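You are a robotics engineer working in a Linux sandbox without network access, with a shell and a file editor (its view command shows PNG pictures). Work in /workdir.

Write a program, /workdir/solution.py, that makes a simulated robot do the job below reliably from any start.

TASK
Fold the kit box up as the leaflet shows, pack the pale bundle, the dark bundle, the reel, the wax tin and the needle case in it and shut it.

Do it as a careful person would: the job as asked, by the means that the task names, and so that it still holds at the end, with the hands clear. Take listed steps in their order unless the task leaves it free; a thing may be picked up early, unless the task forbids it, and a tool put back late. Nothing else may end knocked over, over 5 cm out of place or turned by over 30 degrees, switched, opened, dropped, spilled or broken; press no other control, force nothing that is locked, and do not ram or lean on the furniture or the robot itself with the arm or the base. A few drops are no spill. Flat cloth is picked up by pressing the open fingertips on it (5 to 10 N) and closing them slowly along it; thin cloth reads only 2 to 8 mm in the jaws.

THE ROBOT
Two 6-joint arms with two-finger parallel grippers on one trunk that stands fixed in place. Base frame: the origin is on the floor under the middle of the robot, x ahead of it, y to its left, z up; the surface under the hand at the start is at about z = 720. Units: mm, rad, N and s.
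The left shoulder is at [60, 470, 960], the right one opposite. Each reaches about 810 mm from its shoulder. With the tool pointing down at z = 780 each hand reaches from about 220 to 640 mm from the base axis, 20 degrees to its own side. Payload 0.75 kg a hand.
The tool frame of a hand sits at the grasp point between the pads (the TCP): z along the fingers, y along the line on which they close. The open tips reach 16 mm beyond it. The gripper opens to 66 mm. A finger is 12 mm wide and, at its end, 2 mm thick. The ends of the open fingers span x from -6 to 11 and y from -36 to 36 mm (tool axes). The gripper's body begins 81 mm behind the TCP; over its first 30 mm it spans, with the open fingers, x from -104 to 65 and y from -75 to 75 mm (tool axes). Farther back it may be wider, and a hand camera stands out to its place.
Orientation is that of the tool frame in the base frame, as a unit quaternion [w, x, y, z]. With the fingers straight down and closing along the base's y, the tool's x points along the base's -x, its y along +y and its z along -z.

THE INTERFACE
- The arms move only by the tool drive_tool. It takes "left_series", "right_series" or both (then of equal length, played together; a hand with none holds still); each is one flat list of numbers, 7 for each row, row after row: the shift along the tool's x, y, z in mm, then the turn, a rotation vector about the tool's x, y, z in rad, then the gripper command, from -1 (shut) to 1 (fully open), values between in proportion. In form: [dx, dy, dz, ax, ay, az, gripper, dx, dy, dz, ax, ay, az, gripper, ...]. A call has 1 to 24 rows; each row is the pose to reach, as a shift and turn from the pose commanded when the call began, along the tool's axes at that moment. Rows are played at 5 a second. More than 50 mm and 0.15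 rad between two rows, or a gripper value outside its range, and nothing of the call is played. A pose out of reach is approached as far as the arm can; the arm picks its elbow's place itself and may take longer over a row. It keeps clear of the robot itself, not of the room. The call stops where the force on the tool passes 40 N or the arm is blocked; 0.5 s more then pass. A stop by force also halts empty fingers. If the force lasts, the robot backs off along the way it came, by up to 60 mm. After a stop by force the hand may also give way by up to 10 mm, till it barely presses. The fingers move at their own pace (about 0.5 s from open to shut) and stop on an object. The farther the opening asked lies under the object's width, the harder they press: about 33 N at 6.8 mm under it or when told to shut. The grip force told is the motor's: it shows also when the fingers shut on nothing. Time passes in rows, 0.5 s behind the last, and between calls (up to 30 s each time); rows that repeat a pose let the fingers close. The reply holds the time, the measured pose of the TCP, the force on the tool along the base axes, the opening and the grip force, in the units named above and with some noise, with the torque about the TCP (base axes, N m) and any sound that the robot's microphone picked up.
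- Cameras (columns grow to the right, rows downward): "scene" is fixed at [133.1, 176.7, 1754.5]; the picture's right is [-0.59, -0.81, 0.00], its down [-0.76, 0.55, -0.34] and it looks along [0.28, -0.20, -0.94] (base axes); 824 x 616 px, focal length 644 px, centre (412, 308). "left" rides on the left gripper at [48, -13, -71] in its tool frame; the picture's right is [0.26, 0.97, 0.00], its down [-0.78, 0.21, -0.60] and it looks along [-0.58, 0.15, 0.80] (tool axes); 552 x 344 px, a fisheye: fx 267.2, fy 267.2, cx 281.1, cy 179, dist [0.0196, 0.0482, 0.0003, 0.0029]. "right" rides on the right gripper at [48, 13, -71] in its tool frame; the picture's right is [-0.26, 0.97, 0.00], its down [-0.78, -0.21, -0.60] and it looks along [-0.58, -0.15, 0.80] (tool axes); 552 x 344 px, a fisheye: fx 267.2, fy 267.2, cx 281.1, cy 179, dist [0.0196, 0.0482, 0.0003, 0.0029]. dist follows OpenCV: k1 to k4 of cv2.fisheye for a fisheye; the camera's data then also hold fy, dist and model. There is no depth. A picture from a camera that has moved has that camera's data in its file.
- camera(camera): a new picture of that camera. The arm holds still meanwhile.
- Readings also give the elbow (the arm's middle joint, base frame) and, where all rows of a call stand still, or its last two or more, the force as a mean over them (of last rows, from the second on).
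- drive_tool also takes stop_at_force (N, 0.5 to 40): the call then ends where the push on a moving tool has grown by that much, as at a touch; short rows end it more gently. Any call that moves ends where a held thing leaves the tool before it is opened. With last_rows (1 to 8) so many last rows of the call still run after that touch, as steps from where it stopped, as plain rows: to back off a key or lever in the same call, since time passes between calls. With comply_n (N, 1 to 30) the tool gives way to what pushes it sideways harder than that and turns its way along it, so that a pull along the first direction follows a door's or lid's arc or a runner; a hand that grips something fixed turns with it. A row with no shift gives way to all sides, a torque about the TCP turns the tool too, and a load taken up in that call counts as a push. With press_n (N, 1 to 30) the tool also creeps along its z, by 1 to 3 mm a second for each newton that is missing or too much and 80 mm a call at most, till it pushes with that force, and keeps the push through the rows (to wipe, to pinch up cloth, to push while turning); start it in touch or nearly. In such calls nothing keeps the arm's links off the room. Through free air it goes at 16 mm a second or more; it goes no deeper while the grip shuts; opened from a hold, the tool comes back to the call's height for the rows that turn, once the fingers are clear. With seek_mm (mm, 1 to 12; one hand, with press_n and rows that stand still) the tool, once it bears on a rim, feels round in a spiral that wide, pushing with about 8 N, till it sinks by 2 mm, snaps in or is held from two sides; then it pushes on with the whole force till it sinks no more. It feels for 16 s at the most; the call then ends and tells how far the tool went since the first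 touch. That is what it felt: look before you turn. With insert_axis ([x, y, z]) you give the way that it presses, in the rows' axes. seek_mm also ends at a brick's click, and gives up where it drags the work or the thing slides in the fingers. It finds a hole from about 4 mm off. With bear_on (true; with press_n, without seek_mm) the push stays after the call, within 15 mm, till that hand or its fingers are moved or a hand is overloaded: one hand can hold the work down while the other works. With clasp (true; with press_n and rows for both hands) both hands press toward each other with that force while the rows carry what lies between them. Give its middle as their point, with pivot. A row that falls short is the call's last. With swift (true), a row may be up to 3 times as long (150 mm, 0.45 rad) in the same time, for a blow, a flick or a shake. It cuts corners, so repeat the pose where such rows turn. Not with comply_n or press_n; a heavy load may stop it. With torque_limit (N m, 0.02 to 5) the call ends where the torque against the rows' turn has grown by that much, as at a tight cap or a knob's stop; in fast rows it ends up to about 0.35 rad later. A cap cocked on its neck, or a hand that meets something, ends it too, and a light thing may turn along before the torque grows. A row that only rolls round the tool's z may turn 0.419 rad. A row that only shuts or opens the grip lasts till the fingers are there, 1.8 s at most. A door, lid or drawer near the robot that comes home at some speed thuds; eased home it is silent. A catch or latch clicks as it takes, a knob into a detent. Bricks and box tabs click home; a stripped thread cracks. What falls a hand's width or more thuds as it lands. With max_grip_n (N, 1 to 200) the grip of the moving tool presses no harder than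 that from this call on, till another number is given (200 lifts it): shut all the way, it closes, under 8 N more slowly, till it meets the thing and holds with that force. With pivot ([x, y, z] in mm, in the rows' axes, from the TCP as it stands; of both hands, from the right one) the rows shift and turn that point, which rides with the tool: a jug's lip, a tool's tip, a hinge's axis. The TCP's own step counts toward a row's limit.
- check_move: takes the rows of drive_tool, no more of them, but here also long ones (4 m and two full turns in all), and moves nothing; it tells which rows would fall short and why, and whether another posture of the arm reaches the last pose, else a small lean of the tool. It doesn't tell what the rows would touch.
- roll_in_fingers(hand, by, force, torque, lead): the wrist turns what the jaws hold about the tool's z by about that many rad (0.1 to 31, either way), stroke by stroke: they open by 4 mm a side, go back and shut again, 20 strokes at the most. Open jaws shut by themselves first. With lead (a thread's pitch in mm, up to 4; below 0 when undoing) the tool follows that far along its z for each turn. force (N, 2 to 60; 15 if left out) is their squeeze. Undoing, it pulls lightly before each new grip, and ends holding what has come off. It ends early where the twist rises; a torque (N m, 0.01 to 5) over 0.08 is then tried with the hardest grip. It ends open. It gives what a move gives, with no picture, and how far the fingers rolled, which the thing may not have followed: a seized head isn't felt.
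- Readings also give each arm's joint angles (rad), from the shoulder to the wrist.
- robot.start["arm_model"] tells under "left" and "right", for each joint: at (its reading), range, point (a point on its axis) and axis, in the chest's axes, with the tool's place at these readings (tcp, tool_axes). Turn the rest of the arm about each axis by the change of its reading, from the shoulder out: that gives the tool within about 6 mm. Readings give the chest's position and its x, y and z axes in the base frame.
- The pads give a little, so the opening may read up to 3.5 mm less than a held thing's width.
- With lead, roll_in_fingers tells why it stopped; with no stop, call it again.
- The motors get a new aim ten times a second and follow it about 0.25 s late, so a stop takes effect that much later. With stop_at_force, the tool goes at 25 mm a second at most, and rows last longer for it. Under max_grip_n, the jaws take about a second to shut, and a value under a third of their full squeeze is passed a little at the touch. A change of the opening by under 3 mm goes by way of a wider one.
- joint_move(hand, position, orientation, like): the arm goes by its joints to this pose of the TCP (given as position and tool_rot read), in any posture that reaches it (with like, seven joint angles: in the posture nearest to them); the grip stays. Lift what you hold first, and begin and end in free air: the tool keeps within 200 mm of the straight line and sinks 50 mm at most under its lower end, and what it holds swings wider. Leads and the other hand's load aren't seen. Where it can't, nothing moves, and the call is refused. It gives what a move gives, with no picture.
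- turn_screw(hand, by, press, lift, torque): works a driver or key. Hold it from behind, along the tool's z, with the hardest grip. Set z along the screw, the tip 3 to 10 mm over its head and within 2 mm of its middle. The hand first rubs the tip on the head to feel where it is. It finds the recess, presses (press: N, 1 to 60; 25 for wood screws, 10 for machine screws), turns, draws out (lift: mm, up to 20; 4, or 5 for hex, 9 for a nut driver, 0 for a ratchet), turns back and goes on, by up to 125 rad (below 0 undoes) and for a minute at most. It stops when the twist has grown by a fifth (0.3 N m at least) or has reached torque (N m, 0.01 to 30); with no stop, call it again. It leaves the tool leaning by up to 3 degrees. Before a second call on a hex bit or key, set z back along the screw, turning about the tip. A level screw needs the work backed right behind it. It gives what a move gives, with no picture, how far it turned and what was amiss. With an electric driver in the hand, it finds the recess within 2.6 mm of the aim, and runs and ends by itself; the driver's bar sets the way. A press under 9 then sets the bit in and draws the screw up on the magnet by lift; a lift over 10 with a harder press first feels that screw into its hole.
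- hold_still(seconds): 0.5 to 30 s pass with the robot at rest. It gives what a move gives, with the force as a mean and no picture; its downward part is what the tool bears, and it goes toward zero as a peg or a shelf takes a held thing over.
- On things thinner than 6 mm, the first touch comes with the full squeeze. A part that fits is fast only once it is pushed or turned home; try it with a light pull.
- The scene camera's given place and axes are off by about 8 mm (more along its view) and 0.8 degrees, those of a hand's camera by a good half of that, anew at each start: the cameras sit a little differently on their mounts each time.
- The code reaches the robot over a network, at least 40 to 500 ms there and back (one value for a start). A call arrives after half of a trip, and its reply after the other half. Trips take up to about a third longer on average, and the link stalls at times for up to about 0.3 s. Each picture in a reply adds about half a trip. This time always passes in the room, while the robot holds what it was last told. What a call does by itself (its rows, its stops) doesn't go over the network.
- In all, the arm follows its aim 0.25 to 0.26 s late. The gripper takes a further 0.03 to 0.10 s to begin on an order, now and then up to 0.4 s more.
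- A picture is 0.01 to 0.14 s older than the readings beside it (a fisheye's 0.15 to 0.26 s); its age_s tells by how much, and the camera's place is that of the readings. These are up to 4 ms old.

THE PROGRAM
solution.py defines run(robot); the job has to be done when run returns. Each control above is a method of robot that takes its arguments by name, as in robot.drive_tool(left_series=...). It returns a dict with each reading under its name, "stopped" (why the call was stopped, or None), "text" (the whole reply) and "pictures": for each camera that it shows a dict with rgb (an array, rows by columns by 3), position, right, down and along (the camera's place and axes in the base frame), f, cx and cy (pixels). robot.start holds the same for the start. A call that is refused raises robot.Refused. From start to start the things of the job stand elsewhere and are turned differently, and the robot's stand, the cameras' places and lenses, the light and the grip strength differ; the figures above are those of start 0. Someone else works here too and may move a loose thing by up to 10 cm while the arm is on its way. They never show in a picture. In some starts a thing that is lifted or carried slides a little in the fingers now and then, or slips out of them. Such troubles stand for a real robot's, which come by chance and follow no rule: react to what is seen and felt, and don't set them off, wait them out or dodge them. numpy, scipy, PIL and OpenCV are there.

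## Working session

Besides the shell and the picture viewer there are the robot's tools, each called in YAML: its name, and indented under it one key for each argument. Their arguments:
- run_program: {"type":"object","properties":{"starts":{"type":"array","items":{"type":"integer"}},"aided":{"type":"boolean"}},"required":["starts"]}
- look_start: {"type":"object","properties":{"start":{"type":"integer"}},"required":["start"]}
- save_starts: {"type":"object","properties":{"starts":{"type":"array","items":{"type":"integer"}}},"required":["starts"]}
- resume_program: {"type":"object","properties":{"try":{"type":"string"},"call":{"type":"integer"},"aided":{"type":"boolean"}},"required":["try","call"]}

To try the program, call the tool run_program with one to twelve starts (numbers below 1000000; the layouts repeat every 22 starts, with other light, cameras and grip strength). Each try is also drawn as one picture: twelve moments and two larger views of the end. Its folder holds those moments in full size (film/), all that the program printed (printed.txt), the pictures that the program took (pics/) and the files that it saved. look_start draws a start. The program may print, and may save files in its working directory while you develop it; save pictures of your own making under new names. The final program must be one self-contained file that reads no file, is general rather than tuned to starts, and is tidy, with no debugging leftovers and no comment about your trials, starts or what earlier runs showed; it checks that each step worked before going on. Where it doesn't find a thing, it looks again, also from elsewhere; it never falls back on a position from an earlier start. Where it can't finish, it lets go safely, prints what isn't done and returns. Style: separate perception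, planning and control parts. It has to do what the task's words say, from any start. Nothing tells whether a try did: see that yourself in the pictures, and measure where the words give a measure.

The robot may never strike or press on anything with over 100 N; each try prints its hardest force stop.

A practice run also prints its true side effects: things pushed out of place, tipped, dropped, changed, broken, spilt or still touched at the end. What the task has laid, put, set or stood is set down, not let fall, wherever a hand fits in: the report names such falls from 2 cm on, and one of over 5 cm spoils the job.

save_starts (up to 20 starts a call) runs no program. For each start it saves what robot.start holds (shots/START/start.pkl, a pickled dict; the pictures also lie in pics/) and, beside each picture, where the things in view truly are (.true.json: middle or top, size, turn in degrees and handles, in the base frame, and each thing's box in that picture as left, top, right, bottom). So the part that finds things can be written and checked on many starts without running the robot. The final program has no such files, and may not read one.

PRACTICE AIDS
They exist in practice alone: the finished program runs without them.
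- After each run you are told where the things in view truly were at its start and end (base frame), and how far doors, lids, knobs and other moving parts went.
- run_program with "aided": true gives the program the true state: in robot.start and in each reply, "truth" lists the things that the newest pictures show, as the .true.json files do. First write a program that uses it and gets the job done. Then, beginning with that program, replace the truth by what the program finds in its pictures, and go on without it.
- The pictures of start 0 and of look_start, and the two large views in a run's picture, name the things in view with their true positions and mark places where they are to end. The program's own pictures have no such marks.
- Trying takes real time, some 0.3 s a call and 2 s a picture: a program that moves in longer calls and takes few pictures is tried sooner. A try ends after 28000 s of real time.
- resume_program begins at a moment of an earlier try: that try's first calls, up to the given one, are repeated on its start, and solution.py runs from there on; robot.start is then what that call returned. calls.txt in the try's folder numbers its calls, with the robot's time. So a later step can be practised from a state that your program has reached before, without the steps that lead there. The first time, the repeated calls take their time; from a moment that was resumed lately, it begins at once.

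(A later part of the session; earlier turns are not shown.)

View /workdir/tmp/all0.png

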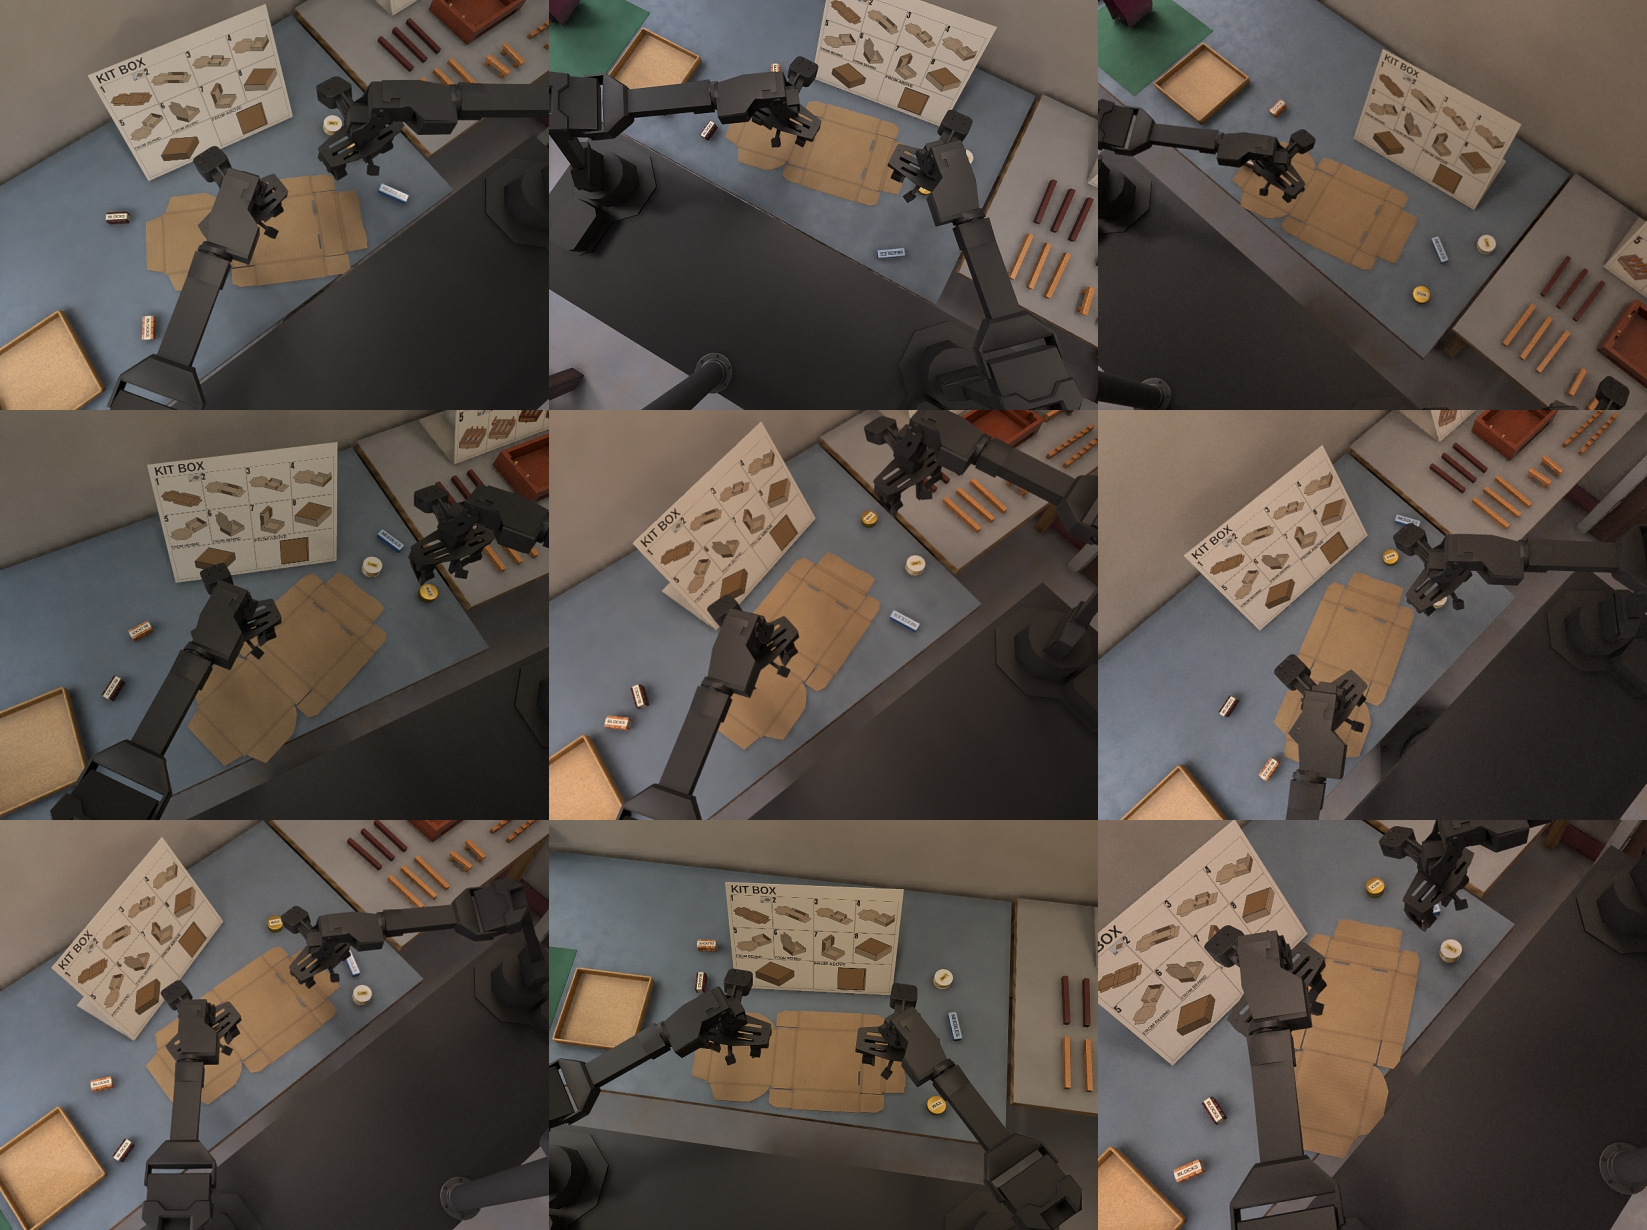

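View /workdir/tmp/leaf.png

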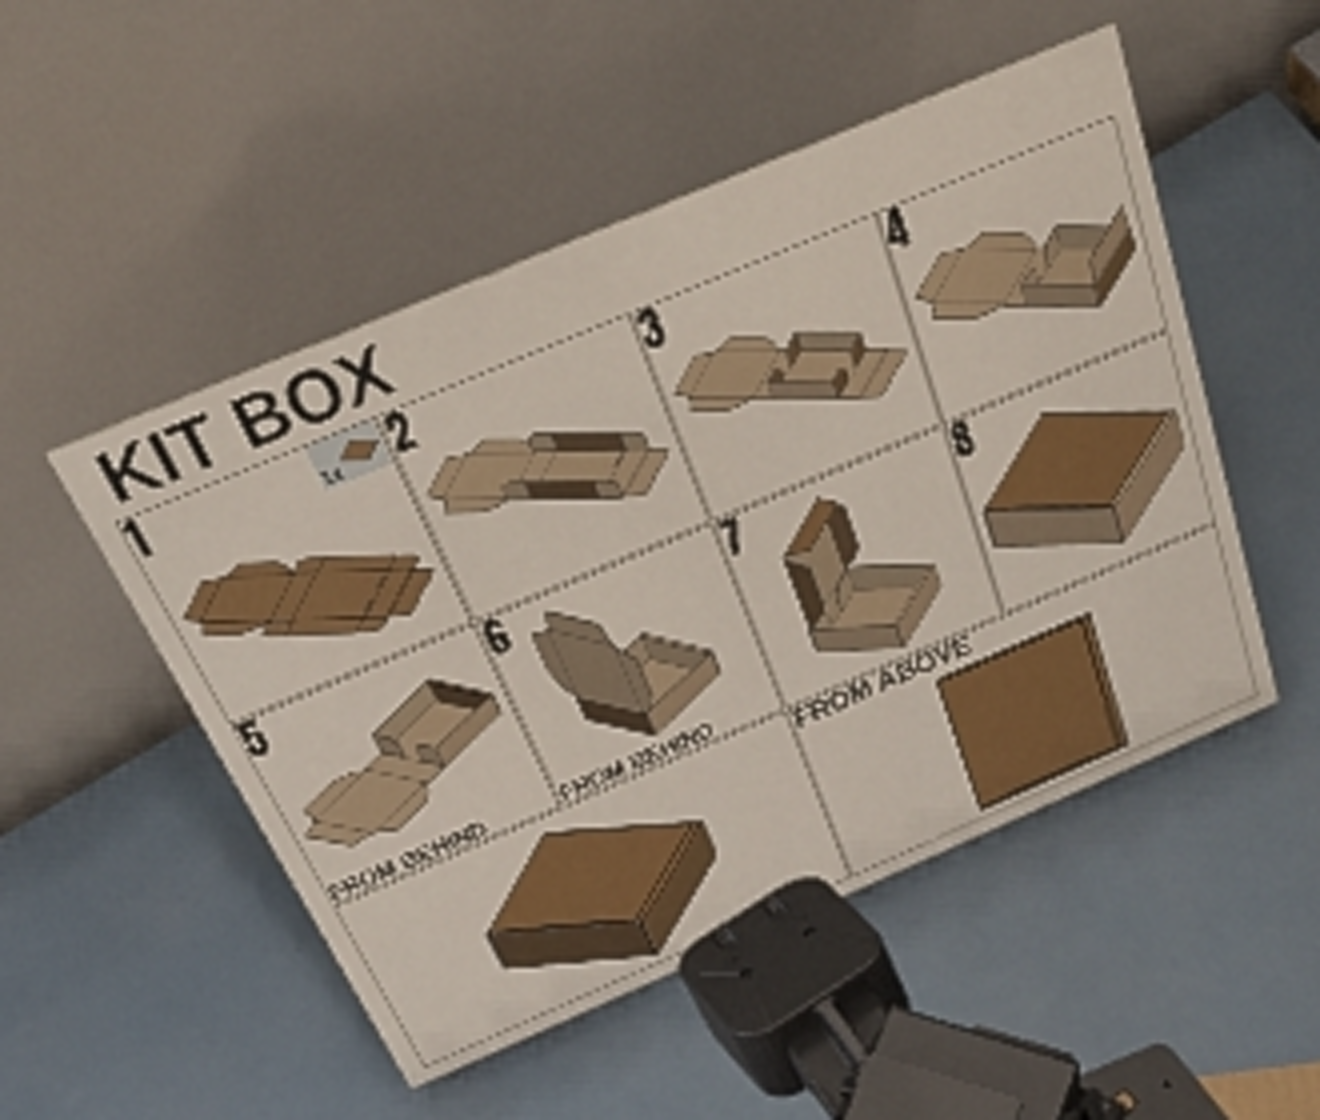

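View /workdir/tmp/all1.png

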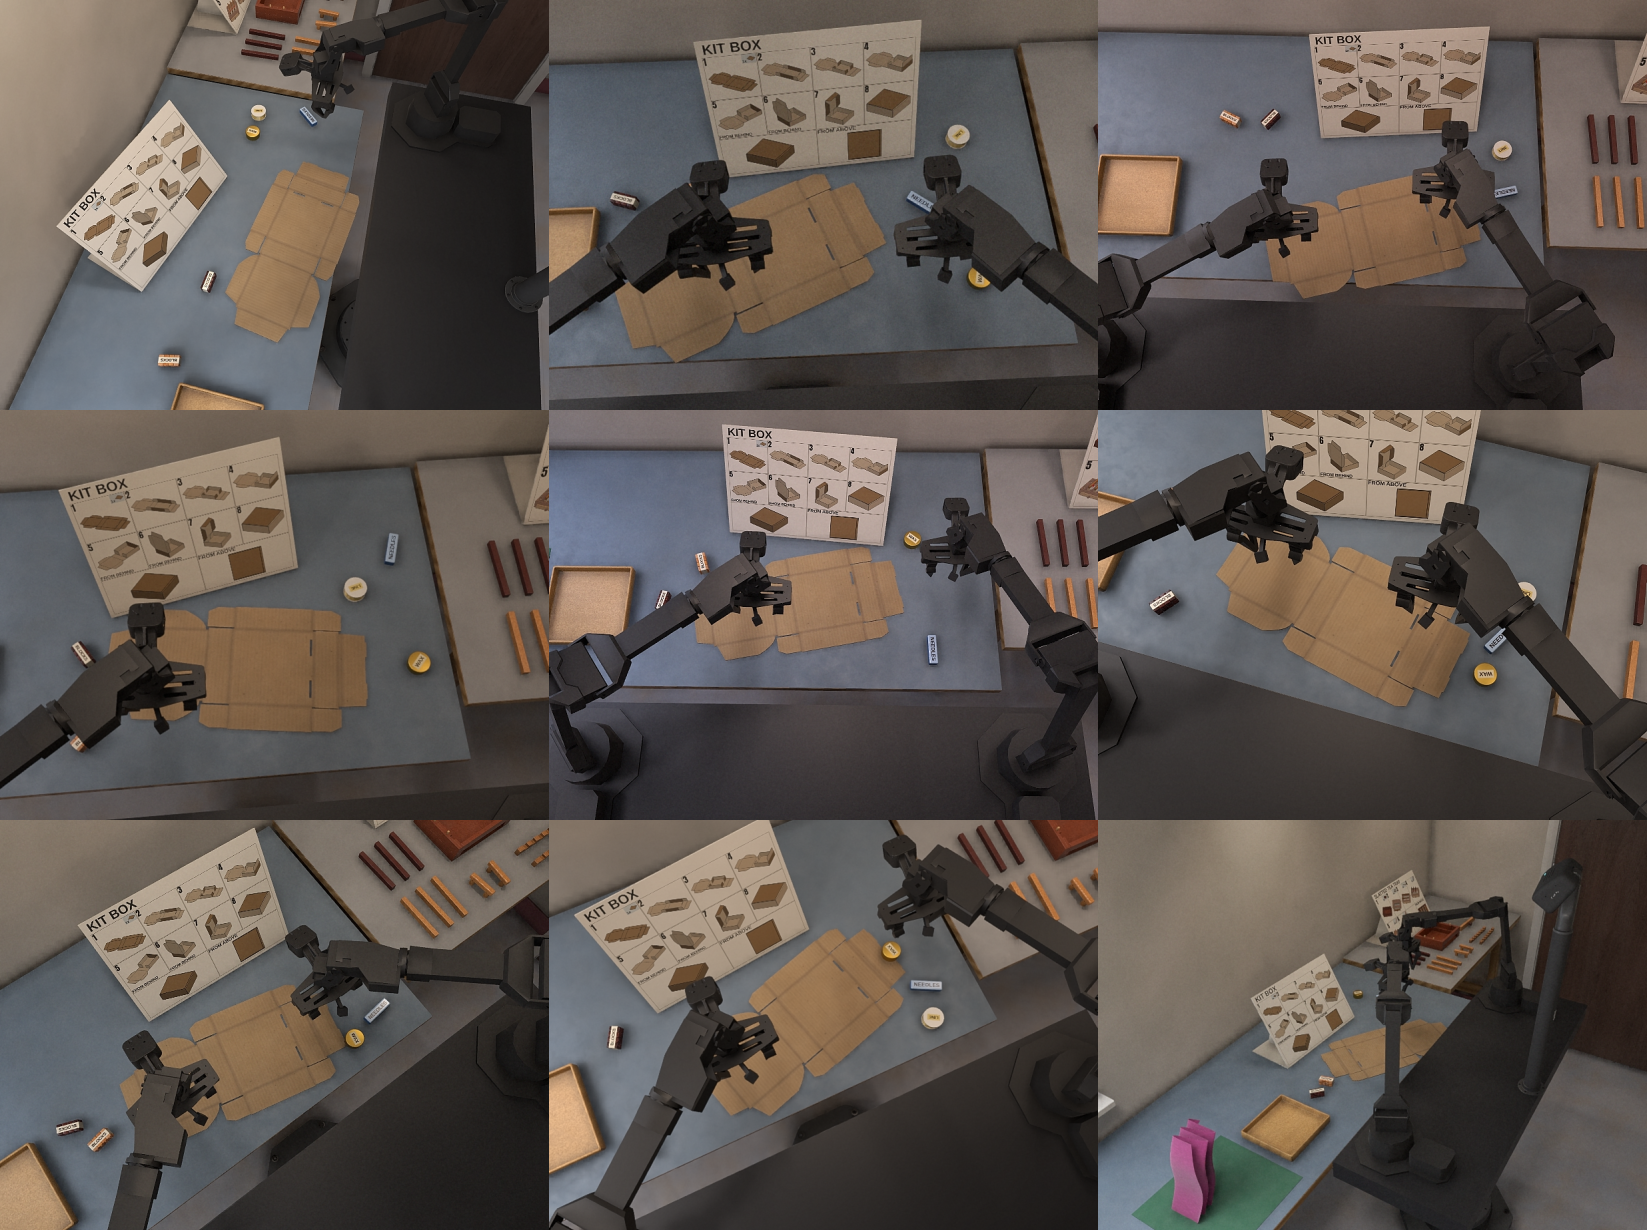

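save_starts:
  starts: [20,21,22,23,39,61,44,45]

```text
shots/20: start.pkl, pics/000_scene.true.json, pics/000_right.true.json, pics/000_left.true.json
shots/21: start.pkl, pics/000_scene.true.json, pics/000_right.true.json, pics/000_left.true.json
shots/22: start.pkl, pics/000_scene.true.json, pics/000_right.true.json, pics/000_left.true.json
shots/23: start.pkl, pics/000_scene.true.json, pics/000_right.true.json, pics/000_left.true.json
shots/39: start.pkl, pics/000_scene.true.json, pics/000_right.true.json, pics/000_left.true.json
shots/61: start.pkl, pics/000_scene.true.json, pics/000_right.true.json, pics/000_left.true.json
shots/44: start.pkl, pics/000_scene.true.json, pics/000_right.true.json, pics/000_left.true.json
shots/45: start.pkl, pics/000_scene.true.json, pics/000_right.true.json, pics/000_left.true.json
```

```bash
cd /workdir && python3 -c "
import json,pickle,numpy as np,cv2
for s in [0,22,44,1,23,45,17,39,61,20,21]:
    d=pickle.load(open(f'shots/{s}/start.pkl','rb'))
    T={}
    for c in ['scene','left','right']:
        for t in json.load(open(f'shots/{s}/pics/000_{c}.true.json'))['things']: T[t['name']]=t
    print(s,'cam',d['pictures']['scene']['position'],d['pictures']['scene']['f'], d['left_position'],d['right_position'],d['pictures']['left']['f'],d['pictures']['left']['cx'],d['pictures']['left']['rgb'].shape)
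    print('   ',[(n,t.get('centre',t.get('top')),t['yaw']) for n,t in T.items() if 'yaw' in t and 'inside' not in n])
ims=[cv2.resize(cv2.imread(f'/workdir/shots/{s}/pics/000_scene.png'),(549,410),interpolation=cv2.INTER_AREA) for s in [18,19,20,21,22,23,39,61,44]]
cv2.imwrite('/workdir/tmp/all0.png',np.vstack([np.hstack(ims[i*3:i*3+3]) for i in range(3)]))
"

```

```text
0 cam [ 133.1  176.7 1754.5] 644.4 [339.0, 98.5, 1007.8] [326.9, -132.9, 1021.7] 267.2 281.1 (344, 552, 3)
    [('kit box', [362.0, -8.0, 721.0], -29.0), ('pale bundle', [351.0, 385.0, 732.0], 58.0), ('dark bundle', [626.0, 314.0, 732.0], 147.0), ('reel', [516.0, -279.0, 732.0], 50.0), ('wax tin', [421.0, -280.0, 730.0], 0.0), ('needle case', [273.0, -283.0, 729.0], -152.0)]
22 cam [ 204.9  148.4 1772.5] 634.5 [380.8, 170.8, 985.8] [365.6, -199.7, 949.6] 267.2 281.1 (344, 552, 3)
    [('kit box', [362.0, -8.0, 721.0], -29.0), ('pale bundle', [351.0, 385.0, 732.0], 58.0), ('dark bundle', [626.0, 314.0, 732.0], 147.0), ('reel', [516.0, -279.0, 732.0], 50.0), ('wax tin', [421.0, -280.0, 730.0], 0.0), ('needle case', [273.0, -283.0, 729.0], -152.0)]
44 cam [ 143.2  322.6 1722. ] 643.2 [387.7, 153.5, 948.4] [328.9, -126.9, 987.1] 267.2 281.1 (344, 552, 3)
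    [('kit box', [362.0, -8.0, 721.0], -29.0), ('pale bundle', [351.0, 385.0, 732.0], 58.0), ('dark bundle', [626.0, 314.0, 732.0], 147.0), ('reel', [516.0, -279.0, 732.0], 50.0), ('wax tin', [421.0, -280.0, 730.0], 0.0), ('needle case', [273.0, -283.0, 729.0], -152.0)]
1 cam [ 110.7 -126.7 1760.5] 560.3 [337.8, 100.6, 998.6] [361.4, -207.6, 1032.4] 267.2 281.1 (344, 552, 3)
    [('kit box', [451.0, 12.0, 721.0], 11.0), ('pale bundle', [573.0, 304.0, 732.0], 118.0), ('dark bundle', [318.0, 384.0, 732.0], -92.0), ('reel', [598.0, -308.0, 732.0], -92.0), ('wax tin', [469.0, -248.0, 730.0], 159.0), ('needle case', [255.0, -249.0, 729.0], 124.0)]
23 cam [ 130.3  -32.7 1777.1] 592.5 [337.1, 104.9, 1043.3] [326.5, -131.5, 1051.0] 267.2 281.1 (344, 552, 3)
    [('kit box', [451.0, 12.0, 721.0], 11.0), ('pale bundle', [573.0, 304.0, 732.0], 118.0), ('dark bundle', [318.0, 384.0, 732.0], -92.0), ('reel', [598.0, -308.0, 732.0], -92.0), ('wax tin', [469.0, -248.0, 730.0], 159.0), ('needle case', [255.0, -249.0, 729.0], 124.0)]
45 cam [ -27.    26.7 2100.1] 846.2 [325.5, 137.3, 1036.0] [364.5, -201.3, 1005.0] 267.2 281.1 (344, 552, 3)
    [('kit box', [451.0, 12.0, 721.0], 11.0), ('pale bundle', [573.0, 304.0, 732.0], 118.0), ('dark bundle', [318.0, 384.0, 732.0], -92.0), ('reel', [598.0, -308.0, 732.0], -92.0), ('wax tin', [469.0, -248.0, 730.0], 159.0), ('needle case', [255.0, -249.0, 729.0], 124.0)]
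17 cam [-509.7 1485.8 2082.9] 846.2 [283.7, 53.7, 1043.9] [369.4, -194.2, 1019.1] 267.2 281.1 (344, 552, 3)
    [('kit box', [417.0, -19.0, 722.0], 147.0), ('pale bundle', [469.0, 228.0, 732.0], -74.0), ('dark bundle', [461.0, 298.0, 732.0], 136.0), ('reel', [475.0, -337.0, 732.0], -74.0), ('wax tin', [694.0, -339.0, 730.0], -137.0), ('needle case', [584.0, -345.0, 729.0], -53.0)]
39 cam [ 168.5 -195.6 1734.4] 781.9 [281.7, 64.1, 1049.7] [489.6, -333.8, 950.4] 267.2 281.1 (344, 552, 3)
    [('kit box', [417.0, -19.0, 722.0], 147.0), ('pale bundle', [469.0, 228.0, 732.0], -74.0), ('dark bundle', [461.0, 298.0, 732.0], 136.0), ('reel', [475.0, -337.0, 732.0], -74.0), ('wax tin', [694.0, -339.0, 730.0], -137.0), ('needle case', [584.0, -345.0, 729.0], -53.0)]
61 cam [ 204.5  -82.1 1760.1] 846.2 [347.1, 58.7, 1000.6] [438.0, -312.9, 1040.3] 267.2 281.1 (344, 552, 3)
    [('kit box', [417.0, -19.0, 722.0], 147.0), ('pale bundle', [469.0, 228.0, 732.0], -74.0), ('dark bundle', [461.0, 298.0, 732.0], 136.0), ('reel', [475.0, -337.0, 732.0], -74.0), ('wax tin', [694.0, -339.0, 730.0], -137.0), ('needle case', [584.0, -345.0, 729.0], -53.0)]
20 cam [ 227.4  -73.9 1822. ] 648.4 [348.4, 54.3, 1023.1] [418.2, -427.5, 1052.5] 267.2 281.1 (344, 552, 3)
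    [('kit box', [424.0, -121.0, 721.0], 26.0), ('pale bundle', [628.0, 285.0, 732.0], -25.0), ('dark bundle', [485.0, 248.0, 732.0], -174.0), ('reel', [401.0, -381.0, 732.0], 156.0), ('wax tin', [292.0, -435.0, 730.0], 83.0), ('needle case', [386.0, -477.0, 729.0], -121.0)]
21 cam [ 150.   246.  1792.6] 560.9 [397.9, 121.7, 954.7] [404.3, -295.4, 970.9] 267.2 281.1 (344, 552, 3)
    [('kit box', [377.0, -32.0, 721.0], -33.0), ('pale bundle', [453.0, 420.0, 732.0], -15.0), ('dark bundle', [671.0, 232.0, 732.0], 173.0), ('reel', [603.0, -393.0, 732.0], 139.0), ('wax tin', [327.0, -293.0, 730.0], 161.0), ('needle case', [267.0, -392.0, 729.0], -69.0)]
```

View /workdir/tmp/all0.png

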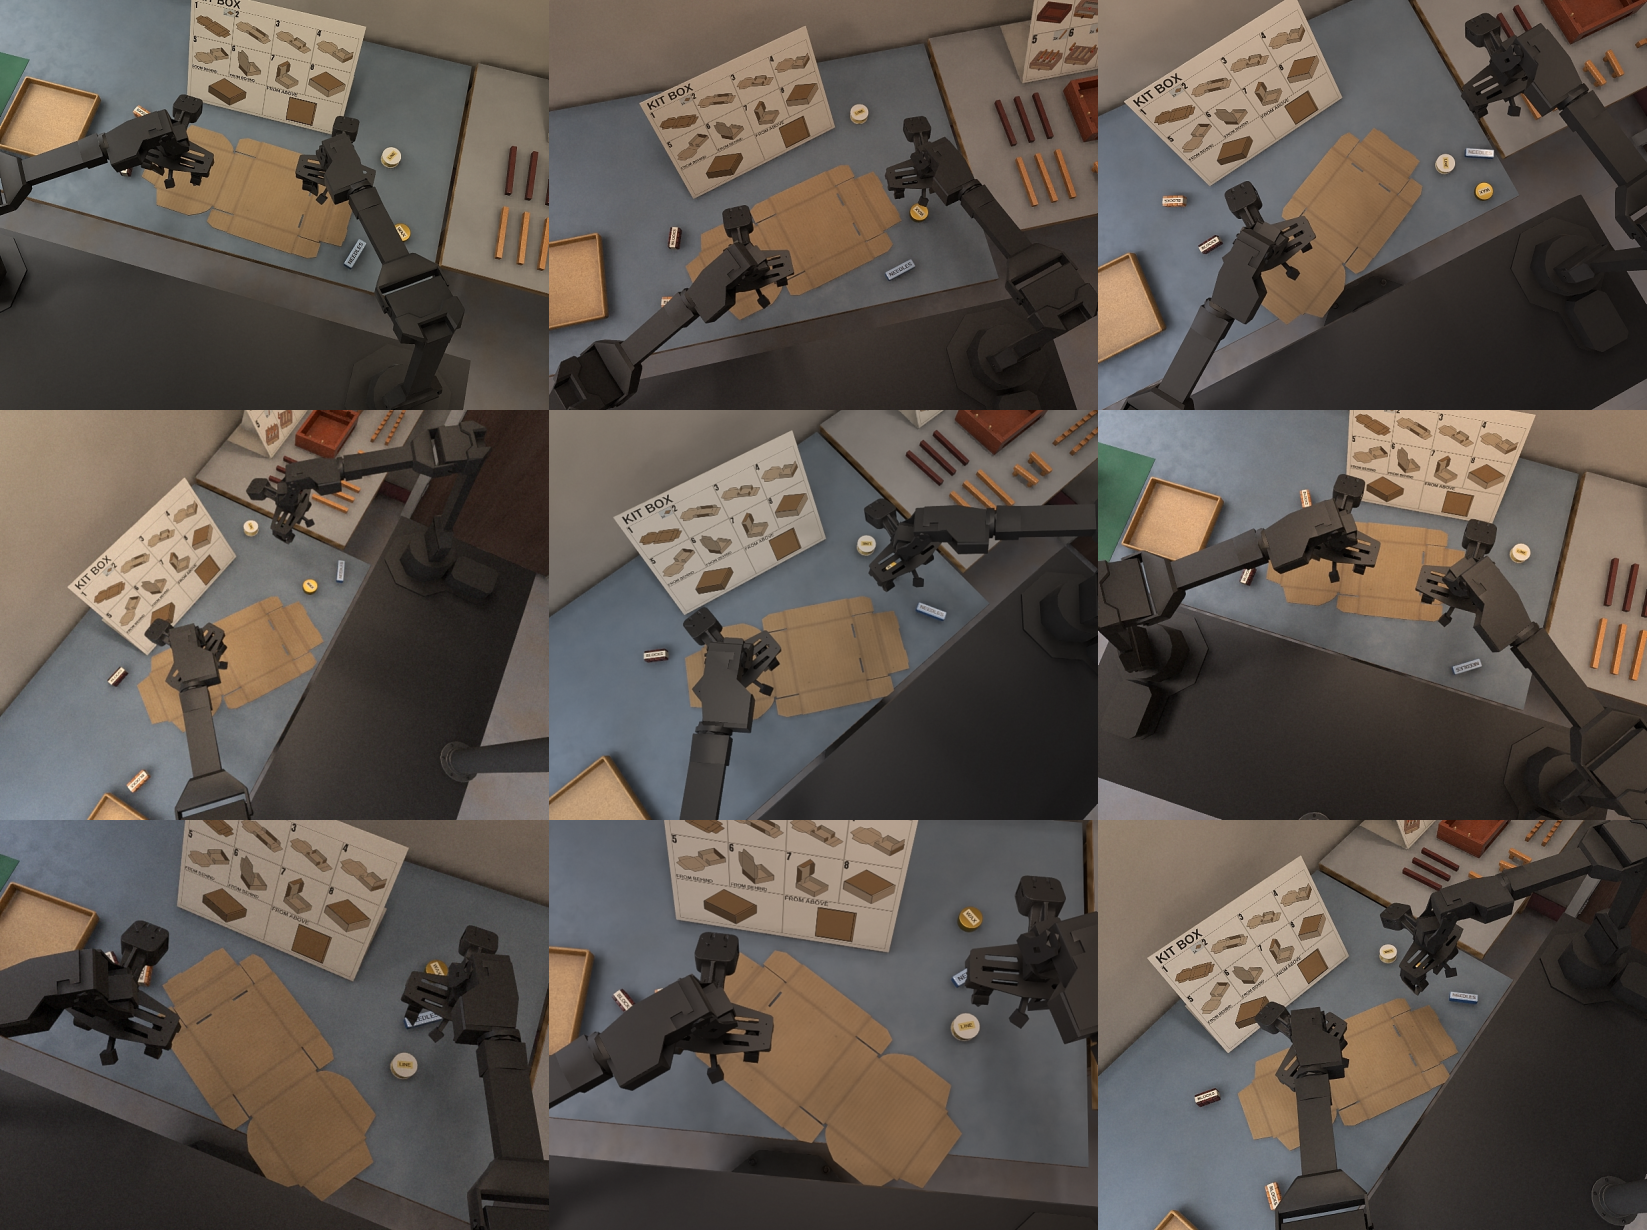

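```bash
cd /workdir && cat > dev/geo.py <<'E'
import json,pickle,numpy as np,cv2,collections
acc=collections.defaultdict(list)
for s in range(22):
    T={}
    for c in ['scene','left','right']:
        for t in json.load(open(f'shots/{s}/pics/000_{c}.true.json'))['things']: T[t['name']]=t
    b=T['kit box'];th=np.radians(b['yaw']);C=np.array(b['centre'])
    R=np.array([[np.cos(th),np.sin(th),0],[-np.sin(th),np.cos(th),0],[0,0,1]])
    C[2]=720
    for n,t in T.items():
        if 'pivot' in t:
            acc[n].append(np.r_[R@(t['centre']-C),R@(t['pivot']-C),R@t['axis'],R@(t['handles'][0]-C) if 'handles' in t else [0,0,0],t['now'],t['shut_open']])
np.set_printoptions(precision=1,suppress=True,linewidth=200)
for n,v in acc.items(): print(n[8:].ljust(16),len(v),np.mean(v,0))
E
python3 dev/geo.py
cat > dev/ortho.py <<'E'
import json,pickle,numpy as np,cv2
def proj(p,P):
    d=P-p['position']
    x=d@p['right'];y=d@p['down'];z=d@p['along']
    return np.stack([p['cx']+p['f']*x/z,p['cy']+p['f']*y/z],-1)
for s in [39,9]:
    d=pickle.load(open(f'shots/{s}/start.pkl','rb'))
    b=[t for t in json.load(open(f'shots/{s}/pics/000_scene.true.json'))['things'] if t['name']=='kit box'][0]
    th=np.radians(b['yaw']);C=np.array(b['centre'])
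    u,v=np.meshgrid(np.arange(380,-220,-1/2.5),np.arange(160,-160,-1/2.5))
    P=np.stack([C[0]+v*np.cos(th)-u*np.sin(th),C[1]+v*np.sin(th)+u*np.cos(th),0*u+722],-1)
    m=proj(d['pictures']['scene'],P).astype(np.float32)
    im=cv2.remap(d['pictures']['scene']['rgb'][...,::-1].copy(),m[...,0],m[...,1],cv2.INTER_CUBIC)
    im=cv2.convertScaleAbs(im,alpha=1.6)
    for y in range(-200,381,50):
        x=int((380-y)*2.5);cv2.line(im,(x,0),(x,15),(0,255,0));cv2.putText(im,str(y),(x,28),0,.45,(0,255,0))
    for y in range(-150,151,50):
        x=int((160-y)*2.5);cv2.line(im,(0,x),(15,x),(0,255,0));cv2.putText(im,str(y),(18,x),0,.45,(0,255,0))
    cv2.imwrite(f'tmp/ortho{s}.png',im)
E
python3 dev/ortho.py
```

```text
left back ear    19 [-107.1  111.8    1.2 -107.8   83.2    1.2    1.    -0.     0.   -97.   133.7    1.2    0.    90.     0. ]
back wall        18 [ -0.1 112.3   1.3  -0.   86.6   1.3   1.   -0.    0.    0.    0.    0.    0.   90.    0. ]
left side        16 [-107.3   -0.1    1.3  -81.5   -0.     1.3    0.     1.     0.     0.     0.     0.     0.    90.     0. ]
front wall       13 [  -0.2 -112.3    1.4   -0.1  -86.6    1.4   -1.     0.     0.     0.     0.     0.     0.    90.     0. ]
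wall top         14 [  -0.1 -141.3    1.4   -0.1 -137.6    1.4   -1.     0.     0.     0.     0.     0.     0.    90.     0. ]
inner wall       15 [  -0.1 -169.6    1.3   -0.1 -144.4    1.3   -1.     0.     0.    -0.1 -186.6    1.3    0.    90.     0. ]
right front ear  9 [ 107.1 -112.3    1.3  107.7  -83.2    1.2   -1.     0.     0.   102.8 -135.2    1.3    0.    90.     0. ]
left lid wing    20 [ -96.9  222.7    1.2  -77.2  219.4    1.2    0.     1.     0.  -112.1  234.6    1.2    0.    90.     0. ]
lid              21 [ -0.3 219.3   1.2  -0.1 137.7   1.    1.   -0.    0.    0.    0.    0.    0.   90.    0. ]
left front ear   18 [-107.  -112.4    1.2 -107.9  -83.2    1.2   -1.     0.     0.   -96.8 -135.1    1.2    0.    90.     0. ]
right back ear   9 [107.  111.7   1.1 107.7  83.2   1.1   1.   -0.    0.  102.8 133.7   1.1   0.   90.    0. ]
right lid wing   9 [ 96.9 222.7   1.3  76.7 219.4   1.3   0.   -1.    0.  112.  234.4   1.3   0.   90.    0. ]
lid flap         9 [  0.1 321.6   1.2  -0.  300.5   1.2   1.   -0.    0.    0.1 335.6   1.    0.   90.    0. ]
right side       3 [106.8  -0.1   1.7  81.3  -0.2   1.7  -0.   -1.    0.    0.    0.    0.    0.   90.    0. ]
```

View /workdir/tmp/ortho39.png

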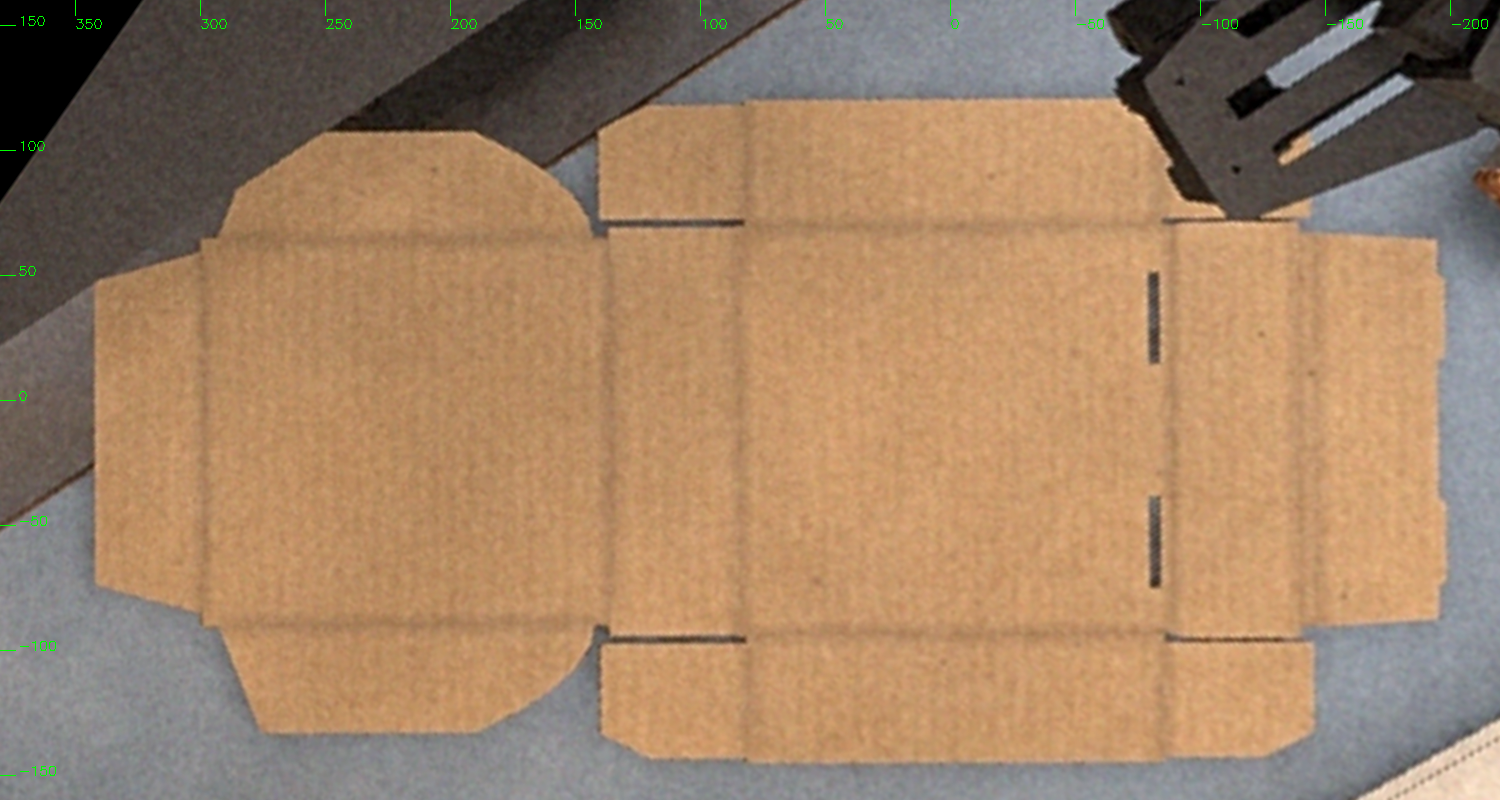

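```bash
cd /workdir && cat > dev/lib0.py <<'E'
import numpy as np, cv2, time, pickle
from scipy.spatial.transform import Rotation as Rot
np.set_printoptions(precision=1,suppress=True,linewidth=200)
def q2R(q): return Rot.from_quat([q[1],q[2],q[3],q[0]]).as_matrix()
def frame(z,y):
    z=np.array(z,float);z/=np.linalg.norm(z);y=np.array(y,float);y-=z*(y@z);y/=np.linalg.norm(y)
    return np.stack([np.cross(y,z),y,z],1)
class Arms:
    def __init__(s,robot):
        s.r=robot;s.last=robot.start
        s.p={h:np.array(robot.start[h+'_position'],float) for h in('left','right')}
        s.R={h:q2R(robot.start[h+'_tool_rot']) for h in('left','right')}
        s.g={h:1. for h in('left','right')}
    def go(s,step=40,astep=.13,hold=0,**kw):
        tg={h:kw.pop(h) for h in('left','right') if h in kw}
        n=1
        for h,(p,R,g) in tg.items():
            n=max(n,int(np.ceil(np.linalg.norm(p-s.p[h])/step)),int(np.ceil(Rot.from_matrix(s.R[h].T@R).magnitude()/astep)))
        P0={h:(s.p[h].copy(),s.R[h].copy()) for h in tg}
        ts=list(np.arange(1,n+1)/n)+[1]*hold
        while ts:
            cur,ts=ts[:24],ts[24:]
            a={}
            for h,(p,R,g) in tg.items():
                rv=Rot.from_matrix(P0[h][1].T@R).as_rotvec();rows=[]
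                for t in cur:
                    pp=P0[h][0]+(p-P0[h][0])*t;RR=P0[h][1]@Rot.from_rotvec(rv*t).as_matrix()
                    rows+=list(s.R[h].T@(pp-s.p[h]))+list(Rot.from_matrix(s.R[h].T@RR).as_rotvec())+[g]
                a[h+'_series']=[float(v) for v in rows];s.p[h],s.R[h],s.g[h]=pp,RR,g
            s.last=s.r.drive_tool(**a,**kw)
        return s.last
E
cat > dev/e1.py <<'E'
def run(robot):
    A=Arms(robot)
    print([m for m in dir(robot) if not m.startswith('_')])
    D=frame([0,0,-1],[0,1,0])
    r=A.go(left=(np.array([350,350,950.]),D,1),right=(np.array([500,-20,900.]),frame([1,0,0.2],[0,1,0])if 0 else D,1))
    print(r['text']);print(r.keys(),r['pictures'].keys())
    robot.camera(camera='scene')
    # look at the leaflet
    R=frame([1,0,.1],[0,1,0])
    r=A.go(right=(np.array([520,-20,900.]),R,1));print(r['text'])
    r=robot.camera(camera='right');print(r['text'])
    r=A.go(right=(np.array([400,-100,900.]),frame([0,1,0],[-1,0,0]),1),left=(np.array([400,100,900.]),D,1));print(r['text'])
    robot.camera(camera='right')
    robot.camera(camera='left')
    robot.camera(camera='scene')
    r=A.go(left=(np.array([400,100,900.]),frame([0,0,-1],[1,0,0]),1));print(r['text'])
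    robot.camera(camera='right')
    r=A.go(left=(np.array([400,100,900.]),frame([0,0,-1],[1,0,0]),-1),hold=3);print(r['text'])
    robot.camera(camera='right')
    robot.camera(camera='left')
    print(robot.check_move(left_series=[0,0,100,0,0,0,1,0,0,900,0,0,0,1])['text'])
E
cat dev/lib0.py dev/e1.py > solution.py
```

```text
(no output)
```

run_program:
  starts: [6]
  aided: true

```text
start 6: the program ran to its end; ended at 15 s after 14 calls; force stops 0; side effects: none; picture: runs/004_start6/film.png
truly, at the start (base frame, mm): kit box middle [446.0, 14.0, 721.0], turned -1.0 degrees; pale bundle middle [539.0, 468.0, 732.0], turned 154.0 degrees; kit box inside top [446.0, 16.0, 723.0], turned -1.0 degrees; dark bundle middle [367.0, 518.0, 732.0], turned -161.0 degrees; reel middle [308.0, -202.0, 732.0], turned -124.0 degrees; wax tin middle [625.0, -162.0, 730.0], turned -117.0 degrees; needle case middle [397.0, -245.0, 729.0], turned 159.0 degrees; kit box left front ear middle [336.0, -96.0, 721.0], turned to -0.0 degrees (shut 90.0, open 0.0); kit box left side middle [338.0, 17.0, 721.0], turned to -0.0 degrees (shut 90.0, open 0.0); kit box front wall middle [443.0, -98.0, 721.0], turned to -0.0 degrees (shut 90.0, open 0.0); kit box left lid wing middle [354.0, 239.0, 721.0], turned to 0.0 degrees (shut 90.0, open 0.0); kit box wall top middle [443.0, -127.0, 721.0], turned to -0.0 degrees (shut 90.0, open 0.0); kit box inner wall middle [442.0, -155.0, 721.0], turned to -0.0 degrees (shut 90.0, open 0.0); kit box left back ear middle [341.0, 128.0, 721.0], turned to 0.0 degrees (shut 90.0, open 0.0); kit box lid middle [450.0, 233.0, 721.0], turned to 0.0 degrees (shut 90.0, open 0.0); kit box back wall middle [448.0, 126.0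, 721.0], turned to -0.0 degrees (shut 90.0, open 0.0)
truly, at the end (base frame, mm): kit box middle [446.0, 14.0, 721.0], turned -1.0 degrees; pale bundle middle [539.0, 468.0, 732.0], turned 154.0 degrees; kit box inside top [446.0, 16.0, 723.0], turned -1.0 degrees; dark bundle middle [367.0, 518.0, 732.0], turned -161.0 degrees; reel middle [308.0, -202.0, 732.0], turned -124.0 degrees; wax tin middle [625.0, -162.0, 730.0], turned -117.0 degrees; needle case middle [397.0, -245.0, 729.0], turned 159.0 degrees; kit box front wall middle [443.0, -98.0, 721.0], turned to -0.0 degrees (shut 90.0, open 0.0); kit box left front ear middle [336.0, -96.0, 721.0], turned to -0.0 degrees (shut 90.0, open 0.0); kit box wall top middle [443.0, -127.0, 721.0], turned to -0.0 degrees (shut 90.0, open 0.0); kit box left side middle [338.0, 17.0, 721.0], turned to -0.0 degrees (shut 90.0, open 0.0); kit box left lid wing middle [354.0, 239.0, 721.0], turned to 0.0 degrees (shut 90.0, open 0.0); kit box inner wall middle [442.0, -155.0, 721.0], turned to -0.0 degrees (shut 90.0, open 0.0); kit box left back ear middle [341.0, 128.0, 721.0], turned to 0.0 degrees (shut 90.0, open 0.0); kit box lid middle [450.0, 233.0, 721.0], turned to 0.0 degrees (shut 90.0, open 0.0); kit box back wall middle [448.0, 126.0, 721.0], turned to -0.0 degrees (shut 90.0, open 0.0)
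truly, parts that move: kit box left front ear turns from 90 (shut) to 0 (open) degrees: -0 at the start, -0 to -0 on the way, -0 at the end; kit box left side turns from 90 (shut) to 0 (open) degrees: -0 at the start, -0 to -0 on the way, -0 at the end; kit box front wall turns from 90 (shut) to 0 (open) degrees: -0 at the start, -0 to -0 on the way, -0 at the end; kit box left lid wing turns from 90 (shut) to 0 (open) degrees: 0 at the start, 0 to 0 on the way, 0 at the end; kit box wall top turns from 90 (shut) to 0 (open) degrees: -0 at the start, -0 to -0 on the way, -0 at the end; kit box inner wall turns from 90 (shut) to 0 (open) degrees: -0 at the start, -0 to -0 on the way, -0 at the end; kit box left back ear turns from 90 (shut) to 0 (open) degrees: 0 at the start, 0 to 0 on the way, 0 at the end; kit box lid turns from 90 (shut) to 0 (open) degrees: 0 at the start, 0 to 0 on the way, 0 at the end
, 0.716]
left_elbow: [164.1, 378.9, 1233.0]
right_position: [407.4, -75.2, 922.2]
right_tool_rot: [0.67, -0.273, 0.639, 0.261]
right_ft_force: [5.2, 5.8, -8.3]
right_moment: [-0.13, 0.17, -0.06]
right_grip_width: 66.0
right_finger_force: 0.0
right_joint angles: [0.894, 0.531, 0.0, 2.185, -3.014, 1.182, 3.054]
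right_elbow: [187.1, -311.9, 1189.1]
right hand out of reach, approached as far as the arm can: row 7 (row 7: joint 4, 6 at its end (1 is at the shoulder); short by 6.0 mm and 0.07 rad)
left joints allow a turn about the tool's z of: [3.665, -2.269]
right joints allow a turn about the tool's z of: [0.0, -6.109]
chest position: [0.1, 0.0, 960.1]
chest axes: [[1.0, 0.0, 0.0], [0.0, 1.0, 0.0], [0.0, 0.0, 1.0]]
time: 11.7
left_position: [376.0, 192.4, 935.1]
left_tool_rot: [-0.003, 0.706, 0.708, -0.002]
left_ft_force: [-1.0, 1.2, 0.9]
left_moment: [0.1, 0.17, 0.0]
left_grip_width: 66.0
left_finger_force: 0.0
left_joint angles: [0.719, 0.274, 0.0, 1.63, 0.002, 1.244, -0.848]
left_elbow: [164.1, 378.9, 1233.0]
right_position: [406.7, -75.6, 922.9]
right_tool_rot: [0.67, -0.274, 0.638, 0.261]
right_ft_force: [4.3, 4.8, -7.6]
right_moment: [-0.08, 0.14, -0.06]
right_grip_width: 66.0
right_finger_force: 0.0
right_joint angles: [0.894, 0.527, 0.0, 2.189, -3.016, 1.182, 3.054]
right_elbow: [187.1, -311.9, 1189.1]
left joints allow a turn about the tool's z of: [2.094, -3.84]
chest position: [0.1, 0.0, 960.1]
chest axes: [[1.0, 0.0, 0.0], [0.0, 1.0, 0.0], [0.0, 0.0, 1.0]]
time: 13.8
left_position: [376.0, 192.3, 935.0]
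left_tool_rot: [-0.002, 0.706, 0.708, -0.001]
left_ft_force: [-0.7, 0.7, 1.2]
left_mean force: [-0.86, 1.36, 1.46]
left_moment: [0.12, 0.17, -0.01]
left_grip_width: 0.0
left_finger_force: 25.6
left_joint angles: [0.719, 0.274, 0.0, 1.63, 0.002, 1.244, -0.848]
left_elbow: [164.1, 378.9, 1233.0]
right_position: [406.6, -75.7, 923.1]
right_tool_rot: [0.67, -0.275, 0.638, 0.262]
right_ft_force: [3.2, 4.5, -7.2]
right_mean force: [3.8, 5.2, -7.48]
right_moment: [-0.11, 0.12, -0.08]
right_grip_width: 66.0
right_finger_force: 0.1
right_joint angles: [0.894, 0.527, 0.0, 2.189, -3.016, 1.182, 3.056]
right_elbow: [187.1, -311.9, 1189.1]
left joints allow a turn about the tool's z of: [2.094, -3.84]
chest position: [0.1, 0.0, 960.1]
chest axes: [[1.0, 0.0, 0.0], [0.0, 1.0, 0.0], [0.0, 0.0, 1.0]]
left hand would fall short: row 2 (row 2: joint 2 at its end (1 is at the shoulder); short by 496.0 mm and 0.0 rad; no clear posture reaches the last pose from here)
```

```bash
cd /workdir && ls -R runs/004_start6 && cat runs/004_start6/calls.txt | cut -c1-200 && head -c 3500 runs/004_start6/printed.txt
```

```text
runs/004_start6:
calls.txt
film
film.png
pics
printed.txt
solution.py

runs/004_start6/film:
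00_0s.png
01_0s.png
02_2s.png
03_2s.png
04_7s.png
05_7s.png
06_8s.png
07_8s.png
08_14s.png
09_14s.png
10_15s.png
11_15s.png

runs/004_start6/pics:
000_left.json
000_left.png
000_right.json
000_right.png
000_scene.json
000_scene.png
002_scene.json
002_scene.png
004_right.json
004_right.png
007_right.json
007_right.png
008_left.json
008_left.png
009_scene.json
009_scene.png
011_right.json
011_right.png
014_right.json
014_right.png
015_left.json
015_left.png
1 1.5 s drive_tool
2 1.7 s camera
3 5.1 s drive_tool
4 5.3 s camera
5 7.5 s drive_tool
6 7.7 s camera
7 8.0 s camera
8 8.3 s camera
9 11.7 s drive_tool
10 11.8 s camera
11 13.8 s drive_tool
12 14.0 s camera
13 14.3 s camera
14 14.6 s check_move
['Refused', 'start']
time: 1.5
left_position: [350.0, 324.8, 958.4]
left_tool_rot: [-0.008, 0.001, 1.0, 0.003]
left_ft_force: [7.9, -3.6, -0.2]
left_moment: [0.14, 0.19, 0.0]
left_grip_width: 66.0
left_finger_force: 0.0
left_joint angles: [0.464, -0.042, 0.0, 1.967, 0.0, 1.236, 0.461]
left_elbow: [102.0, 449.1, 1262.0]
right_position: [446.6, -37.1, 931.2]
right_tool_rot: [0.001, 0.001, 1.0, 0.002]
right_ft_force: [-8.8, -9.8, -0.8]
right_moment: [0.16, -0.17, -0.02]
right_grip_width: 66.0
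right_finger_force: 0.1
right_joint angles: [0.841, 1.021, 0.0, 0.332, 0.002, 1.787, 0.843]
right_elbow: [251.2, -256.0, 1066.1]
right hand out of reach, approached as far as the arm can: row 4 (row 4: the arm is stretched; short by 27.0 mm and 0.0 rad)
left joints allow a turn about the tool's z of: [3.491, -2.443]
right joints allow a turn about the tool's z of: [2.094, -3.84]
chest position: [0.1, 0.0, 960.1]
chest axes: [[1.0, 0.0, 0.0], [0.0, 1.0, 0.0], [0.0, 0.0, 1.0]]
dict_keys(['stopped', 'text', 'time', 'left_position', 'left_tool_rot', 'left_ft_force', 'left_moment', 'left_grip_width', 'left_finger_force', 'left_joint angles', 'left_elbow', 'right_position', 'right_tool_rot', 'right_ft_force', 'right_moment', 'right_grip_width', 'right_finger_force', 'right_joint angles', 'right_elbow', 'right hand out of reach, approached as far as the arm can', "left joints allow a turn about the tool's z of", "right joints allow a turn about the tool's z of", 'chest position', 'chest axes', 'truth', 'pictures']) dict_keys([])
time: 5.1
left_position: [350.0, 324.8, 957.8]
left_tool_rot: [-0.008, 0.002, 1.0, 0.003]
left_ft_force: [6.6, -4.0, 0.2]
left_moment: [0.16, 0.15, 0.0]
left_grip_width: 66.0
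left_finger_force: 0.1
left_joint angles: [0.463, -0.042, 0.0, 1.97, 0.002, 1.232, 0.459]
left_elbow: [102.0, 449.1, 1262.0]
right_position: [466.0, -37.6, 931.2]
right_tool_rot: [0.737, -0.002, 0.676, 0.0]
right_ft_force: [-3.8, -7.1, 4.3]
right_moment: [0.03, 0.21, 0.08]
right_grip_width: 66.0
right_finger_force: 0.0
right_joint angles: [1.124, 0.824, 0.0, 1.503, -1.951, 1.312, 2.393]
right_elbow: [173.1, -235.0, 1119.8]
right joints allow a turn about the tool's z of: [0.524, -5.411]
chest position: [0.1, 0.0, 960.1]
chest axes: [[1.0, 0.0, 0.0], [0.0, 1.0, 0.0], [0.0, 0.0, 1.0]]
taken
time: 7.5
left_position: [375.7, 192.8, 935.0]
left_tool_rot: [-0.003, 0.001, 1.0, 0.001]
left_ft_force: [-7.1, 5.4, -1.7]
left_moment: [-0.21, -0.16, 0.0]
left_grip_width: 66.0
left_finger_force: 0.0
left_joint angles: [0.719, 0.272, 0.0, 1.632, 0.002, 1.244, 0.716]
left_elbow: [164.1, 378.9, 1233.0]
right_position: [407.4, -75.2, 922.2]
right_tool_rot: [0.67, -0.273, 0.639, 0.261]
right_ft_force: [5.2, 5.8, -8.3]
right_moment: [-0.13, 0.17, -0.06]
right_grip_width: 66.0
right_finger_force: 0.0
right_joint angles: [0.894, 0.531, 0.0, 2.185, -3.014, 1.182, 3.054]
right_elbow: [187.1, -311.9, 1189.1]
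right hand out of reach, approached as far as the arm can: row 7 (row 7: joint 4, 6 at its end (1 is at the shoulder); short by 6.0 mm and 0.07 rad)
left joints allow a turn about the tool's z of: [3.665, -2.269]
right joints allow a turn about the tool's z of: [0.0, -6.109]
chest position: [0.1, 0.0, 960.1]
chest axes: [[1.0, 0.0, 0.0], [0.0, 1.0, 0.0], [0.0, 0.0, 1.0]]
time: 11.7
left_position: [376.0, 192.4, 935.1]
left_tool_rot: [-0.003, 0.706, 0.708, -0.002]
left_ft_force: [-1.0, 1.2, 0.9]
left_moment: [0.1, 0.17, 0.0]
left_grip_width: 66.0
left_finger_force: 0.0
left_joint ang
```

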